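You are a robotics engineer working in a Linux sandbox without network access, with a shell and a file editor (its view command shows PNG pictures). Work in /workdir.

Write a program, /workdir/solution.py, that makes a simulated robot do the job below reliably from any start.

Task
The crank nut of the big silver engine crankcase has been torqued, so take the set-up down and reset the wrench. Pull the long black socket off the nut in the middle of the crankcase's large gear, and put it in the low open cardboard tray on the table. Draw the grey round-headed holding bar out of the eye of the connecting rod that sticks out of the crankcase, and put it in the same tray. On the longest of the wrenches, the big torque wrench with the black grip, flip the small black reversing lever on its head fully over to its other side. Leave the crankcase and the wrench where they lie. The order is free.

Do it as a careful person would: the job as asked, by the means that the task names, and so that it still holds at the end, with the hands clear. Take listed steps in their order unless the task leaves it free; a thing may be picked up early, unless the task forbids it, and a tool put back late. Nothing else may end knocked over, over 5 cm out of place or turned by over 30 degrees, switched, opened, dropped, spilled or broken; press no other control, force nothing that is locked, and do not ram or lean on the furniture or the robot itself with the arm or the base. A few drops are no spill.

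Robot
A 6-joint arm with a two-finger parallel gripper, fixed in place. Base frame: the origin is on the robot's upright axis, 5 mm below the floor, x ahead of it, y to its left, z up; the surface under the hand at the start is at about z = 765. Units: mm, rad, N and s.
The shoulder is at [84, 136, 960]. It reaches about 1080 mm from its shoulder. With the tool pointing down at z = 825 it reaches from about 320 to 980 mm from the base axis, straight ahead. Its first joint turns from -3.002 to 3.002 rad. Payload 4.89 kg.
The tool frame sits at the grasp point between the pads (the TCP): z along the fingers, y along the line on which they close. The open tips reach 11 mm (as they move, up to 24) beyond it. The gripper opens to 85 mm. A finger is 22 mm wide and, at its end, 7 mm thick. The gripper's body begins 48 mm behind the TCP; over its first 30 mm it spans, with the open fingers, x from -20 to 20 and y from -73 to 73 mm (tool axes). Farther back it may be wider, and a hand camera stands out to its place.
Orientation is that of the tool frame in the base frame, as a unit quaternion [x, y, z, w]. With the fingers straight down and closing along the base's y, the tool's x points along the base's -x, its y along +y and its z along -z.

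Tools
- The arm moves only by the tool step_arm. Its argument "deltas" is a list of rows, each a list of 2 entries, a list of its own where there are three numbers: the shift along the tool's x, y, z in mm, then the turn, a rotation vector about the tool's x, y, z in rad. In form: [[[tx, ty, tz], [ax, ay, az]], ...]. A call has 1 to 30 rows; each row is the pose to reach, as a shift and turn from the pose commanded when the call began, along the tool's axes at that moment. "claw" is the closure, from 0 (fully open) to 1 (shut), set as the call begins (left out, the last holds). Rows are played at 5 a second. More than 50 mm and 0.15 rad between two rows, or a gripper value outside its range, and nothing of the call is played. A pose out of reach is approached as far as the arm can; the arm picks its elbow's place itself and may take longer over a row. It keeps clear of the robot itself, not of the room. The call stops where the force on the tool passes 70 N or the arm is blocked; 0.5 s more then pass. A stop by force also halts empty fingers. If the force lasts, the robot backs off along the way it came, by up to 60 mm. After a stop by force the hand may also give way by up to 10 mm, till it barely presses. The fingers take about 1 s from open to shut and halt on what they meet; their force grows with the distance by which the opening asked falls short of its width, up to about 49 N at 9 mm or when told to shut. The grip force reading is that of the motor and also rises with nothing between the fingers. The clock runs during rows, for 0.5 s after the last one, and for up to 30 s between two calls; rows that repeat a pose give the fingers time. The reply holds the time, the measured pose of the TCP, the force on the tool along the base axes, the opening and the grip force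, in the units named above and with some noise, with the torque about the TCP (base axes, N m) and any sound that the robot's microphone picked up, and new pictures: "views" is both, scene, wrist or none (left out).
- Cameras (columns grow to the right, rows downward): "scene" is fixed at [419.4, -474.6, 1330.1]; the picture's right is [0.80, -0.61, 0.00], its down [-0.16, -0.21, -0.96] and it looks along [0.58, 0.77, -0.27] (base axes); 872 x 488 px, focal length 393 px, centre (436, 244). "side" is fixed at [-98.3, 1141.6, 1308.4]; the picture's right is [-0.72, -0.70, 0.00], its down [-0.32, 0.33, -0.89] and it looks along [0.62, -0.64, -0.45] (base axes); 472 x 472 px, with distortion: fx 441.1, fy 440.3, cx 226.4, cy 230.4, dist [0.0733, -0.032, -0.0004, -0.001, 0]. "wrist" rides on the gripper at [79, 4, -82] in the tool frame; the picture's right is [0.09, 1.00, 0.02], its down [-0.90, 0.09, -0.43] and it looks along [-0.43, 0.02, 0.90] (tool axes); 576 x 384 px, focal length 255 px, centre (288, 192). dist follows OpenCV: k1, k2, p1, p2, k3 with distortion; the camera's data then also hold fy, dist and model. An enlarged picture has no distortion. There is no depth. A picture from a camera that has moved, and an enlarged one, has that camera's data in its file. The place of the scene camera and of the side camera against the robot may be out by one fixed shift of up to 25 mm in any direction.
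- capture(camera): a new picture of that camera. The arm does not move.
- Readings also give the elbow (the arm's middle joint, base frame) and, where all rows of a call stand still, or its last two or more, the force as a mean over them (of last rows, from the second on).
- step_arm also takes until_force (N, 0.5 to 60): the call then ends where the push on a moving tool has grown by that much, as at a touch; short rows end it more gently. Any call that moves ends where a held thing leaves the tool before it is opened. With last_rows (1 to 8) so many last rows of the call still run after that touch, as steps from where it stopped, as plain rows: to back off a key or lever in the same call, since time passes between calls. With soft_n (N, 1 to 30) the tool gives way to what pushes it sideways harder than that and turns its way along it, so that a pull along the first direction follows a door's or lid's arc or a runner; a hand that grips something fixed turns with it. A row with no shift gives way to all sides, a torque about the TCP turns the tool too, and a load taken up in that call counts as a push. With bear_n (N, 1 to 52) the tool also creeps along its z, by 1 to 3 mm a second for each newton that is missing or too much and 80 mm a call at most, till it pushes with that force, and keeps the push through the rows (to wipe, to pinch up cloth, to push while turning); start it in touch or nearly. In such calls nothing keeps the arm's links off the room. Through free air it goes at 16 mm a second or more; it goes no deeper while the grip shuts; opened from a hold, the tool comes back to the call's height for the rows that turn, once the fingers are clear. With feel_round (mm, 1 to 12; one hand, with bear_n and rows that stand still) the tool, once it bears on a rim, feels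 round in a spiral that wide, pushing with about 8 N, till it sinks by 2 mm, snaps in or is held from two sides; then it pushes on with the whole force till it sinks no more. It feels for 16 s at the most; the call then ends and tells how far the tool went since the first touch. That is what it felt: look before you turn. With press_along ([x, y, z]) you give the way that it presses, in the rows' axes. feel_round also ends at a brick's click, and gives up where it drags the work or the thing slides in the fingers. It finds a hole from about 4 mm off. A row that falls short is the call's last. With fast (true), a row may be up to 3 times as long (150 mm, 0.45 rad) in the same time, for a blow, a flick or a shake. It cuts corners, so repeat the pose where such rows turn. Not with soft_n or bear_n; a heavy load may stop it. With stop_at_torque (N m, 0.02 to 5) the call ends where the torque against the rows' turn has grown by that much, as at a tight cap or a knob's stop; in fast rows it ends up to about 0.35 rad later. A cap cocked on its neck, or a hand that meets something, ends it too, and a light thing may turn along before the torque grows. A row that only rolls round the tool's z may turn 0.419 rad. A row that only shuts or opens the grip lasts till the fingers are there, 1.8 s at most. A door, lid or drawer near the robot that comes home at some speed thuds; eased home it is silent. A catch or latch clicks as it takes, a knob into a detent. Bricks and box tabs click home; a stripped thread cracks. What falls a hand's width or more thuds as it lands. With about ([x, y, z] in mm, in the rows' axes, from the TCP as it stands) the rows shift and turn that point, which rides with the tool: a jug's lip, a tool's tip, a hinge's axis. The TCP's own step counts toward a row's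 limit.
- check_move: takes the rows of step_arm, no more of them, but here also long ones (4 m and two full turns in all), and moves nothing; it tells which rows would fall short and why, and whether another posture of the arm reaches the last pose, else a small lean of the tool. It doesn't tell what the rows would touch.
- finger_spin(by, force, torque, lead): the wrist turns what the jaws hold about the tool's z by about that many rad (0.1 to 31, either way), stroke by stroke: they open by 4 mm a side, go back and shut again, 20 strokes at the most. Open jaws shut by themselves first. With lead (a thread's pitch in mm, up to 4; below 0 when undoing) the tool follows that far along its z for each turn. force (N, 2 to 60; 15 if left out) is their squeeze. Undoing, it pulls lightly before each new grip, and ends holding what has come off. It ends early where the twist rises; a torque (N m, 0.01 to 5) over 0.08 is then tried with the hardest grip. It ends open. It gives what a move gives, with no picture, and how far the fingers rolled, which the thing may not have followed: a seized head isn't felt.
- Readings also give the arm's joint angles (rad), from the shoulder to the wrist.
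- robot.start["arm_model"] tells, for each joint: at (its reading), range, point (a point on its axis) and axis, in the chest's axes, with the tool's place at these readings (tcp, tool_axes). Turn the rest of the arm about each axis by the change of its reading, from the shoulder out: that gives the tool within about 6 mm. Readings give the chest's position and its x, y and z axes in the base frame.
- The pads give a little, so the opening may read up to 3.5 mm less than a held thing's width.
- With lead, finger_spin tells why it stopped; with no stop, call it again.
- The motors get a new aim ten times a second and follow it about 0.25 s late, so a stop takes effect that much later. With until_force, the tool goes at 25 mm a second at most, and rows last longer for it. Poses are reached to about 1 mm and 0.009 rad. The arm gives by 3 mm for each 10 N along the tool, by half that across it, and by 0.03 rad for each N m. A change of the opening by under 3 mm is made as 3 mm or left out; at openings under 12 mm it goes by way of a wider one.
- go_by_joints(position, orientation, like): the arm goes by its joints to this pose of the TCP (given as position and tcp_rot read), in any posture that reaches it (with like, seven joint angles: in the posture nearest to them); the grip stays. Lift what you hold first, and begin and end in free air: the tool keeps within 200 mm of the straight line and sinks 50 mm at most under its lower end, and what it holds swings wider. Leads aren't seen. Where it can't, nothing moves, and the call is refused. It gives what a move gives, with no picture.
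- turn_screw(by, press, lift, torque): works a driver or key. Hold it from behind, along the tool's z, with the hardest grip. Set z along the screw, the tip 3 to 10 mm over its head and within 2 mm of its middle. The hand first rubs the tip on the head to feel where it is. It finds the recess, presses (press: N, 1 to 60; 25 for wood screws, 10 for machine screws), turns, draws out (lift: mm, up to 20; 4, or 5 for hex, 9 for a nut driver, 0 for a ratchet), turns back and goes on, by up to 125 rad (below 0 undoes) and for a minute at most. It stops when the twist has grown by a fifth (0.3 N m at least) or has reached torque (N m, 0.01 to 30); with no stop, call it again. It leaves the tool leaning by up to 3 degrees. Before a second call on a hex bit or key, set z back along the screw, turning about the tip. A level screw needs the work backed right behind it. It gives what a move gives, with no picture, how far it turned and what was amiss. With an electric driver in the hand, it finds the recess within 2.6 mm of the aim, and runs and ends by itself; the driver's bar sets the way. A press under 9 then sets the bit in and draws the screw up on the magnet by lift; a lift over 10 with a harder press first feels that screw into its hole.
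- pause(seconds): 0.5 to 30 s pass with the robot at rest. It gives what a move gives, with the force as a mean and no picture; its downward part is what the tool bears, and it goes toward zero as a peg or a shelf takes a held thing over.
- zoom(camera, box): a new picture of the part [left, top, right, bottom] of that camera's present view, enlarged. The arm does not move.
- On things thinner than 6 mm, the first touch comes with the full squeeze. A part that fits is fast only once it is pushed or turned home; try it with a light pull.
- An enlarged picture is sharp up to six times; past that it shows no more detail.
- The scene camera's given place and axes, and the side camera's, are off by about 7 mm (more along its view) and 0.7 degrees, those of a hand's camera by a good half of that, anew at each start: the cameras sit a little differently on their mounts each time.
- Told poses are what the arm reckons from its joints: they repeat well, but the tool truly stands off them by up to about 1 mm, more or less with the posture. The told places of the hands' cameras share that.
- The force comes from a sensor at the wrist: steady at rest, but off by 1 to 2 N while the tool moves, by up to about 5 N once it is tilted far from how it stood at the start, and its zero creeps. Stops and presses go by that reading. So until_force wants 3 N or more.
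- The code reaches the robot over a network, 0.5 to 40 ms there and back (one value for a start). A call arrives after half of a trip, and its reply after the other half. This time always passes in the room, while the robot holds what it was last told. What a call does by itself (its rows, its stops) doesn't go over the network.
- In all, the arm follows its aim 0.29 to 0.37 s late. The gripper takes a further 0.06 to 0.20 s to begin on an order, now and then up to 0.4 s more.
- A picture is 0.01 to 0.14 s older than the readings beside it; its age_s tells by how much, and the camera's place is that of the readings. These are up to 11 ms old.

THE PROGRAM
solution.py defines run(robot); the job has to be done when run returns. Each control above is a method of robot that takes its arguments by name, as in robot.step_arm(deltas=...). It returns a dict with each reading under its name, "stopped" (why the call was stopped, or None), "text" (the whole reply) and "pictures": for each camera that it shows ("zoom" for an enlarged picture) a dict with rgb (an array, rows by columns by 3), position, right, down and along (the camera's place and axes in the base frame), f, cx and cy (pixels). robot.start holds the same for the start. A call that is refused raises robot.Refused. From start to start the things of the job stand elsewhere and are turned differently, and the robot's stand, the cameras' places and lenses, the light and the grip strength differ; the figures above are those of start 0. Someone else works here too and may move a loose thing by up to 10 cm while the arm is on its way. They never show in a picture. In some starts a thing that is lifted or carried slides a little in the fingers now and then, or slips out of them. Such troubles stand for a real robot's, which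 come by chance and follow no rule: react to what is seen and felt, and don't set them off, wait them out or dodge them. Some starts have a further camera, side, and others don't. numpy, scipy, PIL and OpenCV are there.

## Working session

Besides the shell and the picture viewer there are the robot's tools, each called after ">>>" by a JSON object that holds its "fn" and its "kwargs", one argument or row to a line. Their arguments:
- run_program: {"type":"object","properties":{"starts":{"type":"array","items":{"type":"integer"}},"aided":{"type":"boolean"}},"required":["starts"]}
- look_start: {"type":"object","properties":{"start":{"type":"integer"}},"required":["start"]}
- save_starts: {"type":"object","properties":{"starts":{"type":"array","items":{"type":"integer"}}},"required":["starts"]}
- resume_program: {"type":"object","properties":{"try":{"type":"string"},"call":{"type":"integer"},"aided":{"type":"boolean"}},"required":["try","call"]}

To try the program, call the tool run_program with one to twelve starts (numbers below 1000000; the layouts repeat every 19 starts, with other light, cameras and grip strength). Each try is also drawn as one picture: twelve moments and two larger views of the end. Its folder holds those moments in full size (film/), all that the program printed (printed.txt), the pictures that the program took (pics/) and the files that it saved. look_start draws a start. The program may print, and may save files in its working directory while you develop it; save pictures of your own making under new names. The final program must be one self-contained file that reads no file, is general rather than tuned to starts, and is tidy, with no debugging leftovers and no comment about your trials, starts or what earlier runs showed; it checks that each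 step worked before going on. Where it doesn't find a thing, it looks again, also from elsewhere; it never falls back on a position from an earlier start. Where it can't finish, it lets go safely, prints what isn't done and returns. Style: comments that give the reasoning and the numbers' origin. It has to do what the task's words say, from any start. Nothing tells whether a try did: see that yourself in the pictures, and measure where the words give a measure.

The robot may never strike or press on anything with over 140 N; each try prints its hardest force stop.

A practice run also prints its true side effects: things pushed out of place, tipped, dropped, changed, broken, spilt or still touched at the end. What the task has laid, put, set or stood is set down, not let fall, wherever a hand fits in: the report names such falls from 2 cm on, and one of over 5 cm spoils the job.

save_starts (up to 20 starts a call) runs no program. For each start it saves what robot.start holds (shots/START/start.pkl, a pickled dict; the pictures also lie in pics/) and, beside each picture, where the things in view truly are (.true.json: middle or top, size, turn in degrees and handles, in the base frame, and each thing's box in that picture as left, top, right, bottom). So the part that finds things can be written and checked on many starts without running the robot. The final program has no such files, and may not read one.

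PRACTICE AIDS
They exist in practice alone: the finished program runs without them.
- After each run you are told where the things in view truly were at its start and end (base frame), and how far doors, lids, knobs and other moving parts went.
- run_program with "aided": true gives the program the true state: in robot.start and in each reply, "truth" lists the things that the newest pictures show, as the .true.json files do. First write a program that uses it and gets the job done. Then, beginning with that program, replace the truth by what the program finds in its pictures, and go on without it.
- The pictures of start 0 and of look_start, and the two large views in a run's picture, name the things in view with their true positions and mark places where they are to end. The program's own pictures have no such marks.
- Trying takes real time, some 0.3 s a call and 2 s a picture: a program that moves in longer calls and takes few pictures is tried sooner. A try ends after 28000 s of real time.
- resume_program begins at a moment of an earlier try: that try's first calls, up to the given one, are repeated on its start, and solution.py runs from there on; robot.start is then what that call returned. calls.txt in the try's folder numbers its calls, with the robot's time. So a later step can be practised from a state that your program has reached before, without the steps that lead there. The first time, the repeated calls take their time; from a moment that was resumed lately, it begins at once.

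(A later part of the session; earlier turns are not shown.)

```bash
cd /workdir && cat build.sh && wc -l src/* && cat src/e_job.py
```

```text
#!/bin/bash
# build.sh dev [extra file] | final
cd /workdir
if [ "$1" = final ]; then cat src/[a-y]_*.py | grep -v '#DBG' > solution.py
else cat src/[a-y]_*.py src/z_dev.py $2 > solution.py; fi
cat src/[a-y]_*.py src/z_dev.py > dev.py
python -c "import solution" && wc -l solution.py
  314 src/a_base.py
  116 src/b_parts.py
  177 src/c_arm.py
  301 src/d_bench.py
  275 src/e_job.py
   34 src/z_dev.py
 1217 total
# ----------------------------------------------------------------------------------- the job

LEAN = 0.26      # the fingers point this much away from the robot, which adds 60 mm to its reach
DRAW = 140       # a part is drawn out so far, which takes it clear of everything round its seat
BAR_REACH = 105  # from the TCP to the bar's tip, when it is held by its head

# How to take a part, and what follows for putting it down: it then hangs so far under the TCP,
# and comes to rest over this span ahead of it. tip_first: it has to be laid over after it touches.
Grasp = namedtuple("Grasp", "part tcp tool width way_out hang span tip_first")


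def leaning(ahead, up=UP, lean=LEAN):
    """The tool pointing down and a little ahead, closing sideways, with the camera behind it."""
    return frame(ahead * np.tan(lean) - up, -ahead)


class Job:
    """The three steps. Each can be begun anew after a setback, and returns once it is seen to be done."""

    def __init__(self, robot):
        self.arm = Arm(robot)
        self.bench = Bench(self.arm)
        self.upset = False          # there has been a setback since the hand was last known to be clear
        self.seats_known = False
        self.senses = [1, -1]       # the two ways round to come over a fallen part
        self.grasp = None           # of the part that was taken last
        self.sag = 0                # how far that part may have slid down in the fingers
        self.taken = set()          # the parts that have been in the hand
        self.laid = {}              # where it has put them down
        self.stowed = {}            # sightings of those that lie in the tray
        self.ahead = None           # the tray's axis along which parts are laid
        self.lever_goal = None

    def stow(self, part):
        """Bring a part into the tray, from wherever it is."""
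        if not self.arm.holding:
            grasp = self.locate(part)
            if grasp is None:
                return
            self.take(grasp)
        self.look_into_tray()
        self.put_down()
        self.look_into_tray()
        if part not in self.stowed:
            raise Setback(f"the {part} does not show in the tray")

    def look_into_tray(self):
        self.bench.find_tray()
        loose = self.taken - {self.grasp.part} if self.arm.holding else self.taken
        seen = {part: self.bench.in_tray(part, self.laid.get(part)) for part in loose}
        self.stowed = {part: sighting for part, sighting in seen.items() if sighting}

    def locate(self, part):
        """Find a part, bring the open hand over it and give the grasp; None if it can stay where it is."""
        bench = self.bench
        if not self.seats_known:
            bench.find_crankcase()
            self.seats_known = True
            self.look_into_tray()
        sighting = self.stowed.get(part)
        # A part that has only fallen into the tray may lie on the other one or in its way. It is laid
        # properly, unless it is so near a wall that a finger could catch the tray.
        if sighting and (part in self.laid or bench.tray_room(sighting.pose[:3]) < sighting.rest.width / 2 + 18):
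            return None
        if not sighting and part not in bench.seated and self.taken:
            sighting = bench.find_fallen(part)
        # A part that shows nowhere is felt for in its seat, where it may just have turned.
        return self.over_fallen(part, sighting) if sighting else self.over_seat(part)

    def over_seat(self, part):
        bench = self.bench
        if part == SOCKET:
            # The pads then cover the socket's upper half.
            uphill, _, axis = bench.axes.T
            tcp = bench.origin + bench.axes @ bench.seated.get(part, SOCKET_SEAT) - axis * 18
            grasp = Grasp(part, tcp, leaning(uphill, axis), SOCKET_WIDTH, axis, SOCKET_LENGTH - 18, (-17, 17), False)
        else:
            # From straight above, flat on the head's sides, with the tips short of the rod.
            facing = bench.axes @ BAR_FACING
            down = frame(facing, -UP)[:, 0]
            tcp = bench.origin + bench.axes @ bench.seated.get(part, BAR_SEAT) - down * 12
            grasp = Grasp(part, tcp, frame(down, np.cross(down, facing)), BAR_HEAD_WIDTH, bench.axes @ BAR_AXIS,
                          85, (-48, 78), True)
        bench.go_over(grasp.tcp - grasp.tool[:, 2] * 95, grasp.tool)
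        bench.check_crankcase()
        self.arm.grip(grasp.width + 20)
        return grasp

    def over_fallen(self, part, sighting):
        _, pose, rest = sighting
        axis, away = heading(pose[3]), (pose[:3] - self.bench.origin) * [1, 1, 0]
        # Close by the crankcase the hand leans aside from it. The camera's side needs room, too:
        # if the reach allows, it is turned away from the crankcase first, and the other way next time.
        aside = np.cross(axis, np.cross(unit(away), axis)) * (0.35 if distance(away, 0) < 180 else 0)
        self.senses.reverse()
        for sense in np.multiply(self.senses, np.copysign(1, axis @ away)):
            tool = leaning(axis * sense, unit(UP + aside))
            # The fingertips end 5 mm under the part's middle.
            tcp = pose[:3] - tool[:, 2] * (fingertip(rest.width) - 5)
            if self.arm.reaches(tcp + UP * DRAW, tool):
                break
        else:
            raise Setback(f"the {part} lies out of reach")
        self.arm.grip(rest.width + 13)
        if self.bench.go_over(tcp - tool[:, 2] * 90, tool, step=5, until_force=8):
            raise Setback(f"the hand met something on its way to the {part}")
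        span = np.sort(np.multiply(rest.span, sense)) + 5
        return Grasp(part, tcp, tool, rest.width, UP, tcp[2] - pose[2] + rest.height, span, False)

    def take(self, grasp):
        arm, part = self.arm, grasp.part
        arm.line(grasp.tcp, grasp.tool, step=5, until_force=8)
        if distance(arm.tcp, grasp.tcp) > 6:
            raise Setback(f"the hand met something on its way to the {part}")
        self.taken.add(part)
        arm.grip(0)
        if abs(arm.opening - grasp.width) > 4:
            raise Setback(f"the fingers missed the {part}")
        self.grasp, self.sag, arm.holding = grasp, 35, True
        self.stowed.pop(part, None)
        self.laid.pop(part, None)
        # A tight fit takes up to 49 N. Both parts are free after 60 mm.
        if arm.line(arm.tcp + grasp.way_out * 60, step=5, until_force=55):
            arm.release(grasp.width + 20)
            raise Setback(f"the {part} is stuck")
        arm.line(arm.tcp + grasp.way_out * (DRAW - 60))

    def choose_spot(self):
        """Where on the tray's floor, and with the tool how, to put down the part in the hand."""
        arm, bench, grasp = self.arm, self.bench, self.grasp
        middle = bench.tray[:3] + UP * TRAY_FLOOR
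        out = arm.outward(middle) if self.ahead is None else self.ahead
        self.ahead = ahead = max((heading(bench.tray[3] + k * TAU / 4) for k in range(4)), key=lambda d: d @ out)
        side = np.cross(UP, ahead)
        # The tray may jut over the table's edge, so the socket, being first, goes to the crankcase's
        # side. Standing, it also goes ahead, where the hand that lays the bar does not come.
        wish = middle + side * np.sign(side @ (bench.origin - middle)) * (42 if grasp.part == SOCKET else -30)
        wish += ahead * (25 if np.ptp(grasp.span) < 40 else 0)
        centres = middle + grid(range(-66, 67, 6), range(-66, 67, 6)) @ np.array([ahead, side, UP])
        prints = centres[:, None] + np.outer(np.linspace(-0.5, 0.5, 7) * np.ptp(grasp.span), ahead)
        # The opening fingers take 42 mm to either side, and their linkage 55 more than the other part's 17.
        cramped = np.maximum(15 - bench.tray_room(prints).min(axis=1), 42 - bench.tray_room(centres)).clip(0) * 2
        for other in self.stowed.values():
            points = placed(grid(np.linspace(*other.rest.span, 7), [0]), other.pose)[0]
            cramped += (72 - distance(prints[:, :, None, :2], points[:, :2]).min(axis=(1, 2))).clip(0)
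        cost = 5 * cramped + distance(centres, wish)
        for centre in centres[np.argsort(cost)]:
            spot = centre - ahead * np.mean(grasp.span)
            # Leaning 0.1 further, a socket still rights itself.
            for tool in (leaning(ahead), turn(np.cross(arm.outward(spot), UP) * 0.1) @ leaning(ahead)):
                if arm.reaches(spot + UP * (grasp.hang + 70), tool):
                    dbg('spot at', (centre - middle) @ ahead, (centre - middle) @ side, cost.min())  #DBG
                    return spot, tool
        raise Setback("the tray is out of reach")

    def put_down(self):
        """Lower the part in the hand until it touches the tray's floor, and let go."""
        arm, grasp = self.arm, self.grasp
        spot, tool = self.choose_spot()
        # Feeling begins high enough for a part that has slid down in the fingers, or meets the rim.
        self.bench.go_over(spot + UP * (grasp.hang + 70), tool)
        touched = arm.line(spot + UP * 10, tool, step=3.7, until_force=3.5)
        dbg('H', arm.tcp[2] - spot[2], grasp.hang)  #DBG
        if not touched or arm.tcp[2] - spot[2] > grasp.hang + self.sag:
            # If it is the same after a new look at the tray, it was not the rim but the part that had slid.
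            self.sag = 60
            raise Setback("the part did not come down on the tray's floor")
        if grasp.tip_first:
            self.lay_over(spot + self.ahead * grasp.span[1], tool)
        self.laid[grasp.part] = spot + self.ahead * np.mean(grasp.span)
        arm.release(max(40, grasp.width + 13))

    def lay_over(self, tip, tool):
        """In a light grip the bar swivels between the pads while its head is lowered round its tip."""
        arm = self.arm
        # The height of the touch tells how steeply the bar hangs. The TCP rides 15 mm over its axis.
        height = arm.tcp[2] - tip[2] - 15
        radius = max(BAR_REACH, height)
        arc = [tip + UP * 15 + radius * (UP * np.cos(slope) - self.ahead * np.sin(slope))
               for slope in np.linspace(np.arccos(height / radius), 1.65, 26)]
        # The tip of a bar that has sagged is first lifted to its place, or the head would end at the wall.
        if distance(arm.tcp, arc[0]) > 8:
            arm.line(arm.tcp + UP * 8, tool)
            arm.line(arc[0] + UP * 8, tool, step=5, until_force=5)
            arm.line(arc[0], tool, step=2, until_force=5)
        arm.grip(BAR_HEAD_WIDTH - 2)
        touched = arm.play([(point, tool) for point in arc[1:]], until_force=16)
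        dbg('H', arm.tcp[2] - tip[2])  #DBG
        # With its head on the floor, the bar holds the TCP 33 mm up, and 15 more if it has slid.
        if not touched or arm.tcp[2] - tip[2] > 53:
            raise Setback("the bar's head did not come down")

    def flip_lever(self):
        """Pinch the lever at its pivot and roll it over to its other stop."""
        arm, bench = self.arm, self.bench
        bench.rise()
        arm.grip(FULL_OPENING)
        bench.find_head()
        if self.lever_goal is None:
            self.lever_goal = -np.copysign(LEVER_STOP, bench.lever)
        along = heading(bench.head[3] + np.pi + bench.lever)
        tool = frame(-UP, along)
        # 3 mm from the pivot the lever is widest, and the fingers clear the square drive.
        bench.go_over(bench.head[:3] + along * 3 + UP * 110, tool)
        TAG[0] = 'head_near'  #DBG
        picture = arm.picture(bench.head[:3], 45)
        head = HEAD.fit([picture, bench.head_picture], bench.head, (0.5, 0.5, 1.5, 0.01), 0.5)[1]
        dbg('near', HEAD.score([picture], head, 0.5)[0], head - bench.head)  #DBG
        if HEAD.score([picture], head, 0.5)[0] < 0.3:
            raise Setback("the wrench has been moved")
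        pivot = head[:3]
        arm.grip(16)
        on_face = pivot + along * 3 + UP * fingertip(16)
        arm.line(on_face + UP * 20, tool)
        touched = arm.line(on_face - UP * 8, tool, step=1.5, until_force=4)
        dbg('H', arm.tcp[2] - on_face[2])  #DBG
        if not touched or arm.tcp[2] > on_face[2] + 8:
            raise Setback("the fingers did not come down on the wrench's head")
        arm.line(arm.tcp + UP * 1.2, tool)
        arm.grip(4)
        if not 5 < arm.opening < 10:
            raise Setback("the fingers missed the lever")
        # Turning 2.5 degrees too far takes up the give of pads and arm, so the lever meets its stop.
        swing = self.lever_goal + np.copysign(np.radians(2.5), self.lever_goal) - bench.lever
        turns = [turn(UP * angle) for angle in np.linspace(0, swing, 30)[1:]]
        arm.play([(pivot + t @ (arm.tcp - pivot), t @ arm.tool) for t in turns], stop_at_torque=1.2)
        arm.grip(16)
        bench.rise()
        arm.grip(FULL_OPENING)
        bench.find_head()
        # Pictures give the lever's angle to within 2 degrees.
        if bench.lever * np.sign(self.lever_goal) < LEVER_STOP - np.radians(3):
            raise Setback("the lever is not at its stop")

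    def collect(self):
        """After a setback: come to rest, get clear, and trust nothing that was seen before."""
        arm = self.arm
        arm.settle()
        # Fingers that hold no part may still have caught something, and must not drag it along.
        arm.grip(0 if arm.holding else min(FULL_OPENING, arm.opening + 10))
        self.bench.rise()
        if not arm.holding:
            arm.grip(FULL_OPENING)
        self.seats_known = self.upset = False

    def let_go(self):
        """Set a part that is still in the hand down where the tray was seen last."""
        if self.arm.holding:
            self.put_down()
        self.bench.rise()

    def attempt(self, step, *arguments):
        """Try a step up to five times; True if it worked."""
        for _ in range(5):
            try:
                if self.upset:
                    self.collect()
                step(*arguments)
                return True
            except (Setback, self.arm.robot.Refused) as trouble:
                print(f"Setback: {trouble}.")
                self.upset = True
        return False


def run(robot):
    job = Job(robot)
    for part in (SOCKET, BAR):
        if not job.arm.holding and not job.attempt(job.stow, part):
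            job.attempt(job.let_go)
    undone = [f"the {part} is not seen in the tray" for part in (SOCKET, BAR) if part not in job.stowed]
    if job.arm.holding or not job.attempt(job.flip_lever):
        job.attempt(job.let_go)
        undone.append("the reversing lever is not seen at its other stop")
    print("Not done: " + "; ".join(undone) + "." if undone else "Done: socket and bar are in the tray, the lever is over.")
```

```bash
cd /workdir && cat src/a_base.py src/b_parts.py
```

```text
"""Take down the crank-nut set-up and reset the big torque wrench.

Everything is found with the hand camera, by laying drawings of the parts over its pictures:
first roughly in an overview, then exactly in enlarged close views. The crankcase's bolt holes
also serve to calibrate that camera. Heights at which something is set down or gripped close to
a surface are found by touch. Units are mm, rad and N, in the robot's base frame.
"""
import copy
from collections import namedtuple
from itertools import product

import cv2
import numpy as np
from scipy.optimize import least_squares
from scipy.spatial.transform import Rotation


class Setback(Exception):
    """A step did not work out; it can be tried again after a new look."""


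# ---------------------------------------------------------------------------------- geometry

UP = np.array([0.0, 0.0, 1.0])
TAU = 2 * np.pi


def unit(v):
    return np.asarray(v, float) / np.linalg.norm(v, axis=-1, keepdims=True)


def distance(a, b):
    return np.linalg.norm(np.subtract(a, b), axis=-1)


def wrap(angle, period=TAU):
    return (angle + period / 2) % period - period / 2


def turn(vector):
    return Rotation.from_rotvec(vector).as_matrix()


def turn_of(matrix):
    return Rotation.from_matrix(matrix).as_rotvec()


def heading(angle):
    return np.array([np.cos(angle), np.sin(angle), 0.0])


def frame(z, x):
    """Axes, as columns, with this z and an x as near to the given one as possible."""
    z = unit(z)
    x = unit(x - z * np.dot(x, z))
    return np.column_stack([x, np.cross(z, x), z])


def flat(xy, z=0.0):
    return np.column_stack([xy, np.full(len(xy), float(z))])


def grid(xs, ys, z=0.0):
    return flat([(x, y) for x in xs for y in ys], z)


def lattice(centre, radius, step):
    """Evenly spaced points on a level disc."""
    steps = np.arange(-radius, radius + step, step)
    points = grid(steps, steps)
    return centre + points[distance(points, 0) <= radius]


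def circle(radius, count, centre=(0, 0, 0)):
    return np.add(centre, [radius * heading(k * TAU / count) for k in range(count)])


def ring(radius, count, centre=(0, 0, 0)):
    """Points on a circle, and their outward normals."""
    return circle(radius, count, centre), circle(1, count)


def cylinder(radius, a, b):
    """Points on both rims of a cylinder whose axis runs from a to b."""
    rim = circle(radius, 16) @ frame(np.subtract(b, a), np.ones(3)).T
    return np.vstack([rim + a, rim + b])


def outline(corners, spacing, closed=True):
    """Points along a level, anticlockwise polygon, and their outward normals."""
    corners = np.vstack([corners, corners[:1]]) if closed else corners
    sides = np.diff(corners, axis=0)
    run = np.r_[0, np.cumsum(distance(sides, 0))]
    at = np.arange(spacing / 2, run[-1], spacing)
    side = np.searchsorted(run, at) - 1
    ahead = unit(sides[side])
    return corners[side] + ahead * (at - run[side])[:, None], np.cross(ahead, UP)


def joined(*outlines):
    return tuple(np.vstack(column) for column in zip(*outlines))


def placed(points, poses):
    """A part's points at each of the poses (x, y, z, yaw and, if given, a size factor)."""
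    poses = np.atleast_2d(poses)
    cos, sin = np.cos(poses[:, 3:4]), np.sin(poses[:, 3:4])
    x, y, z = np.asarray(points, float).T
    turned = np.stack([cos * x - sin * y, sin * x + cos * y, z + 0 * cos], axis=-1)
    return poses[:, None, :3] + turned * (poses[:, None, 4:] if poses.shape[1] > 4 else 1)


# ------------------------------------------------------------------------------------ seeing

# Wood is light in red and dark in blue: red shows dark things on it best, blue silver ones.
RED, BLUE, GREY = (1, 0, 0), (0, 0, 1), (1 / 3, 1 / 3, 1 / 3)
# Their difference tells brown wood and card from any steel, whether it lies in light or in shade.
TINT, BROWN = (1, 0, -1), (3, 0, -2.8)


class Picture:
    """A picture of the hand camera in which points of the room can be looked up."""

    def __init__(self, data, tcp, tool, opening, mount):
        KEEP.append((dict(data), tcp, tool, opening, mount.copy(), TAG[0]))  #DBG
        # Logarithms make contrasts independent of the light; the 12 tames the grain in shadows.
        self.log = np.log(data["rgb"].astype(np.float32) + 12)
        self.f, self.centre = data["f"], np.array([data["cx"], data["cy"]]) - 0.5
        self.tcp, self.tool = tcp, tool
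        self.told_eye = np.array(data["position"])
        self.told_axes = turn(turn_of(np.column_stack([data["right"], data["down"], data["along"]])))
        self.correct(mount)
        self.layers = {}
        self.hidden = self.behind_fingers(opening)

    def correct(self, mount):
        """Allow for the shift (tool axes) and turn (camera axes) of the camera on its bracket."""
        self.eye = self.told_eye + self.tool @ mount[:3]
        self.axes = self.told_axes @ turn(mount[3:])

    def behind_fingers(self, opening):
        """The pixels covered by two boxes round each finger: its pad and its linkage."""
        mask = np.zeros(self.log.shape[:2], np.uint8)
        half, tip = opening / 2, fingertip(opening)
        boxes = [(14, (half - 3, half + 17), (-30, tip + 4)),
                 (23, (half - 12, min(76, half + 45)), (-55, tip - 40))]
        for side in (-1, 1):
            for width, ys, zs in boxes:
                box = np.array([(x, side * y, z) for x in (-width, width) for y in ys for z in zs])
                corners = self.pixels(self.tcp + box @ self.tool.T).astype(np.int32)
                cv2.fillConvexPoly(mask, cv2.convexHull(corners), 1)
        return mask > 0

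    def in_frame(self, origin, axes):
        """The same picture, for points that are given in a part's own frame."""
        view = copy.copy(self)
        view.eye, view.axes = (self.eye - origin) @ axes, axes.T @ self.axes
        return view

    def pixels(self, points):
        seen = (points - self.eye) @ self.axes
        return seen[..., :2] / np.maximum(seen[..., 2:], 1) * self.f + self.centre

    def shows(self, points):
        u, v = np.moveaxis(np.rint(self.pixels(points)).astype(int), -1, 0)
        rows, columns = self.hidden.shape
        return (u >= 0) & (u < columns) & (v >= 0) & (v < rows) & ~self.hidden[v % rows, u % columns]

    def read(self, points, colour, blur):
        """Log brightness, blurred over so many mm, at a table of points; NaN where unseen."""
        sigma = round(max(0.5, blur * self.f / distance(points[:, 0].mean(axis=0), self.eye)), 1)
        if (colour, sigma) not in self.layers:
            layer = cv2.GaussianBlur(self.log @ np.float32(colour), (0, 0), sigma)
            self.layers[colour, sigma] = np.where(self.hidden, np.float32("nan"), layer)
        return cv2.remap(self.layers[colour, sigma], self.pixels(points).astype(np.float32), None,
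                         cv2.INTER_LINEAR, borderValue=np.nan)


class Pattern:
    """How a part looks. match(picture, poses, blur) rates poses: 0 for no likeness, 1 at best."""

    def score(self, pictures, poses, blur):
        return np.mean([self.match(picture, poses, blur) for picture in pictures], axis=0)

    def scan(self, picture, places, yaws, blur, keep=1, apart=60):
        """The best few poses out of all these places and yaws."""
        places = places[picture.shows(places)]
        if not len(places):
            return []
        scores = np.array([self.match(picture, flat(places, yaw), blur) for yaw in yaws])
        best, poses = scores.max(axis=0), []
        for _ in range(keep):
            i = best.argmax()
            poses.append(np.r_[places[i], yaws[scores[:, i].argmax()]])
            best[distance(places, places[i]) < apart] = -1
        return poses

    def fit(self, pictures, guess, spread, blur):
        """(score, pose) near a guess: a cloud of trial poses contracts round its best members."""
        random = np.random.default_rng(0)
        trials = guess + np.multiply(spread, random.standard_normal((400, len(guess))))
        trials[0] = guess
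        for _ in range(10):
            scores = self.score(pictures, trials, blur)
            best = trials[np.argsort(-scores)[:25]]
            scatter = random.standard_normal((200, 25)) @ (best - best.mean(axis=0)) / 4.5
            trials = np.vstack([best[0], best[:8].mean(axis=0) + scatter])
        return scores.max(), best[0]


class Sketch(Pattern):
    """Patches (points, shade from 0 to 1), rated by their correlation with the picture."""

    def __init__(self, colour, *patches):
        self.colour = colour
        self.points = np.vstack([points for points, _ in patches])
        shades = np.concatenate([np.full(len(points), shade) for points, shade in patches])
        self.shades = unit(shades - shades.mean())

    def match(self, picture, poses, blur):
        values = picture.read(placed(self.points, poses), self.colour, blur)
        count = np.maximum(1, np.isfinite(values).sum(axis=1, keepdims=True))
        values = np.nan_to_num(values - np.nansum(values, axis=1, keepdims=True) / count)
        # Contrasts under 10 % are wood grain or shading and must not add up to a likeness.
        return values @ self.shades / np.sqrt((values ** 2 + 0.1 ** 2).sum(axis=1))


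class Edges(Pattern):
    """An outline, rated by the share of it along which the picture has an edge of its direction.

    Where dark_inside is false, either side of the edge may be the darker one.
    """

    def __init__(self, line, dark_inside=True, colour=GREY):
        (self.points, self.normals), self.dark_inside, self.colour = line, dark_inside, colour

    def match(self, picture, poses, blur):
        out = 1.5 * blur * self.normals
        ahead = np.cross(UP, out)
        probes = placed(np.vstack([self.points + step for step in (out, -out, ahead, -ahead)]), poses)
        outside, inside, front, back = np.split(picture.read(probes, self.colour, blur), 4, axis=1)
        across, along = outside - inside, front - back
        # An edge counts half when it is 14 degrees off or has a contrast of only 4.5 %.
        votes = across * np.where(self.dark_inside, np.abs(across), across)
        return np.nan_to_num(votes / (across ** 2 + (4 * along) ** 2 + 0.045 ** 2)).mean(axis=1)


class Hollow(Pattern):
    """An area that is plain (to within 20 %) and darker (by 30 %) than most of what lies round it."""

    def __init__(self, inside, outside):
        self.inside, self.outside = inside, outside

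    def match(self, picture, poses, blur):
        inside, outside = (picture.read(placed(points, poses), RED, blur) for points in (self.inside, self.outside))
        level = np.median(np.nan_to_num(inside), axis=1, keepdims=True)
        plain, darker = 1 / (1 + ((inside - level) / 0.2) ** 2), np.tanh((outside - level) / 0.3)
        return np.nan_to_num(plain).mean(axis=1) * np.nan_to_num(darker).mean(axis=1)


class AllOf(Pattern):
    """Patterns that must all be there: the weakest makes up half of the score."""

    def __init__(self, *parts):
        self.parts = parts

    def match(self, picture, poses, blur):
        scores = np.array([part.match(picture, poses, blur) for part in self.parts])
        return (scores.mean(axis=0) + scores.min(axis=0)) / 2


class Rest:
    """One way for a loose part, made up of cylinders along its x, to rest on a level surface.

    Its origin then lies height mm over that surface, and there it is width mm wide.
    """

    def __init__(self, solids, colour, height, width, yaws):
        self.solids, self.colour, self.height, self.width, self.yaws = solids, colour, height, width, yaws
        self.span = np.vstack(solids)[:, 0].min(), np.vstack(solids)[:, 0].max()

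    def silhouette(self, eye, spacing):
        """The outline as seen from an eye, drawn on the level plane through the origin."""
        shadows = [eye + (solid - eye) * eye[2] / (eye[2] - solid[:, 2:]) for solid in self.solids]
        hulls = [cv2.convexHull(np.float32(shadow[:, :2]))[:, 0] for shadow in shadows]
        points, out = joined(*[outline(flat(hull), spacing) for hull in hulls])
        outer = [all(cv2.pointPolygonTest(hull, beside[:2].tolist(), False) < 0 for hull in hulls)
                 for beside in points + 3 * out]
        return points[outer], out[outer]

    def sketch(self, eye):
        """A rough pattern. A part that lies looks much the same from anywhere above; one that stands does not."""
        points, out = self.silhouette(eye if len(self.yaws) == 1 else UP * 400, 12)
        return AllOf(*[Sketch(self.colour, (points[half] - 5 * out[half], 0), (points[half] + 7 * out[half], 1))
                       for half in (points[:, 1] > 0, points[:, 1] <= 0)])

    def refine(self, picture, pose):
        """(score, pose) near a rough pose. All four sides must show, or a wrench's grip would pass."""
        points, out = self.silhouette((picture.eye - pose[:3]) @ turn(UP * pose[3]), 3)
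        edges = AllOf(Edges((points, out), False), Edges((points, out), True, self.colour))
        pose = edges.fit([picture], pose, (2, 2, 0, 0.06), 1.2)[1]
        facing = np.rint(np.arctan2(out[:, 1], out[:, 0]) * 4 / TAU) % 4
        sides = []
        for line in [(points[facing == k], out[facing == k]) for k in range(4)]:
            cues = (Edges(line, False), Edges(line, True, TINT),
                    Sketch(self.colour, (line[0] - 3 * line[1], 0), (line[0] + 4 * line[1], 1)))
            sides.append(np.mean([cue.match(picture, pose, 1.2) for cue in cues]))
        return (np.mean(sides) + min(sides)) / 2, pose


def best_of(fits):
    return max(fits, key=lambda fit: fit[0], default=(0.0, None))


# --------------------------------------------------------------------------------- the parts
# All sizes are the parts' own, in their own frames, measured in straightened close pictures.

# Crankcase. Its origin is where the crank's axis (z) meets the gasket face; y runs along the
# casting's long arm. Lying on its back, it holds that face at this slope and height.
CASE_SLOPE = turn([0, -0.464, 0])
CASE_HEIGHT = 156.5
BOLT_HOLES = np.array([(-102.6, -15.7, 0.0), (-76.4, -71.7, -0.4), (52.4, -48.4, 0.8),
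                       (59.5, 14.1, -0.7), (62.1, 74.9, 0.6), (12.2, 63.3, 0.2),
                       (-51.7, 57.3, -0.2), (-107.4, 76.8, 0.6), (-109.8, 45.2, 0.7)])
BOLT_HOLE = Edges(ring(2.4, 16))
ALL_BOLT_HOLES = Edges(joined(*[ring(2.4, 8, hole) for hole in BOLT_HOLES]))


def crankcase_sketch():
    """A bright gasket line round a dark gear and a black socket, and the bright long arm."""
    gasket, out = outline(flat([(-113, 40), (-107, 0), (-87, -62), (-72, -80), (-50, -72),
                                (-30, -65), (30, -56), (53, -48), (59, 14), (71, 34), (71, 60),
                                (60, 74), (35, 73), (10, 61), (-60, 54), (-106, 61)]), 14)
    patches = [(gasket, 1), (gasket - 10 * out, 0.35), ((gasket + 14 * out)[gasket[:, 0] < -70], 0.3),
               (circle(44, 14), 0.4), (circle(28, 6), 0.4), (np.outer(range(0, 90, 12), UP), 0),
               (flat([(-57, -43), (-75, -30), (-70, -10), (66, -25), (70, 0)]), 0.8),
               (grid((-65, -15), range(100, 300, 35), -40), 0.85),
               (grid((-125, 50), range(120, 260, 35), -40), 0.35)]
    return Sketch(BLUE, *[(points @ CASE_SLOPE.T, shade) for points, shade in patches])


CRANKCASE = crankcase_sketch()

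# Socket: 78 long and 33 to 36 thick; its top is a dark disc with a black square hole.
SOCKET_LENGTH, SOCKET_WIDTH = 78, 35
SOCKET_SEAT = np.array([-2.0, 0.0, 87.0])           # its top while on the nut, crankcase frame
SOCKET_TOP = AllOf(Edges(ring(16.5, 32)), Sketch(GREY, (circle(4, 8), 0), (circle(12, 12), 1)))

# Holding bar: 117 long, with a head 40 across and 21 thick that has a 12 mm hole in a recess.
BAR_HEAD_WIDTH = 21
BAR_SEAT = np.array([5.5, -93.5, 12.9])             # its head while in the rod's eye, crankcase frame
BAR_AXIS = unit([-4.6, 1.2, 38])                    # the eye's axis
BAR_FACING = unit([0.06, -1, -0.04])                # the normal of the head's flat side
BAR_HOLE = Edges(ring(6, 20, (0, 0, 9)))


def bar_solids(across, droop):
    """Head, shoulder and pin; x counts from the shoulder's middle, and the head's axis runs across."""
    head, half = np.array([-34, 0, 0]), np.multiply(across, 10)
    solids = (cylinder(20, head - half, head + half), cylinder(9, (-20, 0, 0), (15, 0, 0)),
              cylinder(7, (5, 0, 0), (62, 0, 0)))
    return [solid @ turn([0, droop, 0]).T for solid in solids]


# Loose, the socket stands or lies, and the bar lies with its head on edge or flat. Both are less
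# brown than wood and card; the socket is also darker, the bar lighter.
SOCKET, BAR = "socket", "holding bar"
SOCKET_COLOUR, BAR_COLOUR = (2, 0, -1.3), (1.5, 0, -2)
ALL_ROUND = np.arange(24) * TAU / 24
STANDING = Rest([cylinder(16.5, -39 * UP, 39 * UP)], SOCKET_COLOUR, 39, SOCKET_WIDTH, ALL_ROUND[:1])
RESTS = {SOCKET: [STANDING,
                  Rest([cylinder(16.5, (-39, 0, 0), (39, 0, 0))], SOCKET_COLOUR, 16.5, SOCKET_WIDTH, ALL_ROUND[:12])],
         BAR: [Rest(bar_solids((0, 1, 0), 0.135), BAR_COLOUR, 15.5, 18, ALL_ROUND),
               Rest(bar_solids(UP, 0), BAR_COLOUR, 10.5, 18, ALL_ROUND)]}
Sighting = namedtuple("Sighting", "score pose rest")

# Tray: origin on the table under its middle. Its size varies by a few percent.
TRAY_HALF, TRAY_RIM, TRAY_FLOOR = np.array([88.5, 108.5]), 50, 4


def tray_sides(z, spacing):
    corners = flat(TRAY_HALF * [(-1, -1), (1, -1), (1, 1), (-1, 1), (-1, -1)], z)
    return [outline(corners[i:i + 2], spacing, closed=False) for i in range(4)]


def tray_edges(spacing):
    """Rim and foot of each wall. A lit wall can be lighter than the table, but the floor is dark."""
    walls = []
    for rim, foot in zip(tray_sides(TRAY_RIM, spacing), tray_sides(TRAY_FLOOR, 2 * spacing)):
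        points, normals = joined(rim, (foot[0] - foot[1], foot[1]))
        walls.append(Edges((points, normals), points[:, 2] < TRAY_RIM, RED))
    return AllOf(*walls)


TRAY_HOLLOW = Hollow(grid(np.linspace(-72, 72, 6), np.linspace(-92, 92, 7), TRAY_RIM),
                     np.vstack([rim + 14 * out for rim, out in tray_sides(TRAY_RIM, 36)]))
TRAY_WALLS = AllOf(*[Sketch(RED, (rim - 45 * out, 0), (rim - 12 * out, 0.2), (rim + 12 * out, 1),
                            (rim + 35 * out, 1)) for rim, out in tray_sides(TRAY_RIM, 36)])
TRAY = AllOf(TRAY_WALLS, TRAY_HOLLOW)
TRAY_EDGES_ROUGH, TRAY_EDGES = tray_edges(25), tray_edges(10)

# Big torque wrench: 484 long, twice as much as any other. In the overview its origin is the
# middle of the shaft and x runs towards the head: a dark shaft and a thicker black grip.
WRENCH_HEIGHT = 14
WRENCH_TO_LEVER = np.array([200.0, 0.0, 10.0])
SHAFT, HANDLE, BEHIND = range(-130, 141, 30), (-225, -190, -157), (-275, -250)
WRENCH = AllOf(
    *[Sketch(BROWN, (grid([*SHAFT, 170, 200, 225], [5 * side]), 0), (grid(SHAFT, [22 * side]), 1),
             (grid(HANDLE, [9 * side]), 0), (grid(HANDLE, [29 * side]), 1), (grid(BEHIND, [8 * side]), 1))
      for side in (-1, 1)],
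    Sketch(RED, (grid(HANDLE, (-8, 8)), 0), (grid(HANDLE, (-30, 30)), 1), (grid(BEHIND, (-8, 8)), 1),
           (grid((-135, -90), (-1, 1)), 1)))

# Its head: origin on the face at the lever's pivot, x towards the square drive.
HEAD_RIM = outline(np.vstack([(-14, -12.7, 0),
                              [(24.5, 0, 0) + 23.4 * heading(a) for a in np.linspace(-1.85, 1.85, 12)],
                              (-14, 12.7, 0)]), 6, closed=False)
SCREWS = (10, 13, 0), (10, -13, 0)
HEAD_ROUGH = AllOf(
    Sketch(GREY, (circle(4, 8, (25, 0, 12)), 0), (circle(15, 10, (25, 0, 0)), 1)),
    Sketch(GREY, (grid((-1, -3), (-1, 1)), 0), (flat([(6, -4), (6, 4), (0, -9), (0, 9)]), 1)),
    Edges(joined(*[ring(2.9, 6, screw) for screw in SCREWS])))
HEAD = AllOf(*[Edges(ring(2.9, 12, screw)) for screw in SCREWS], Edges(HEAD_RIM, False),
             Edges(outline(flat([(18.7, -6.3), (31.3, -6.3), (31.3, 6.3), (18.7, 6.3)], 14), 3.15), False))

# The lever: x from its pivot to its tip. Its stops are 25 degrees to either side of the shaft.
LEVER = Edges(outline(flat([(-2.5, -2), (4, -3.7), (16, -1.9), (16, 1.9), (4, 3.7), (-2.5, 2)], 3.5), 1.5))
LEVER_STOP = np.radians(25)
```

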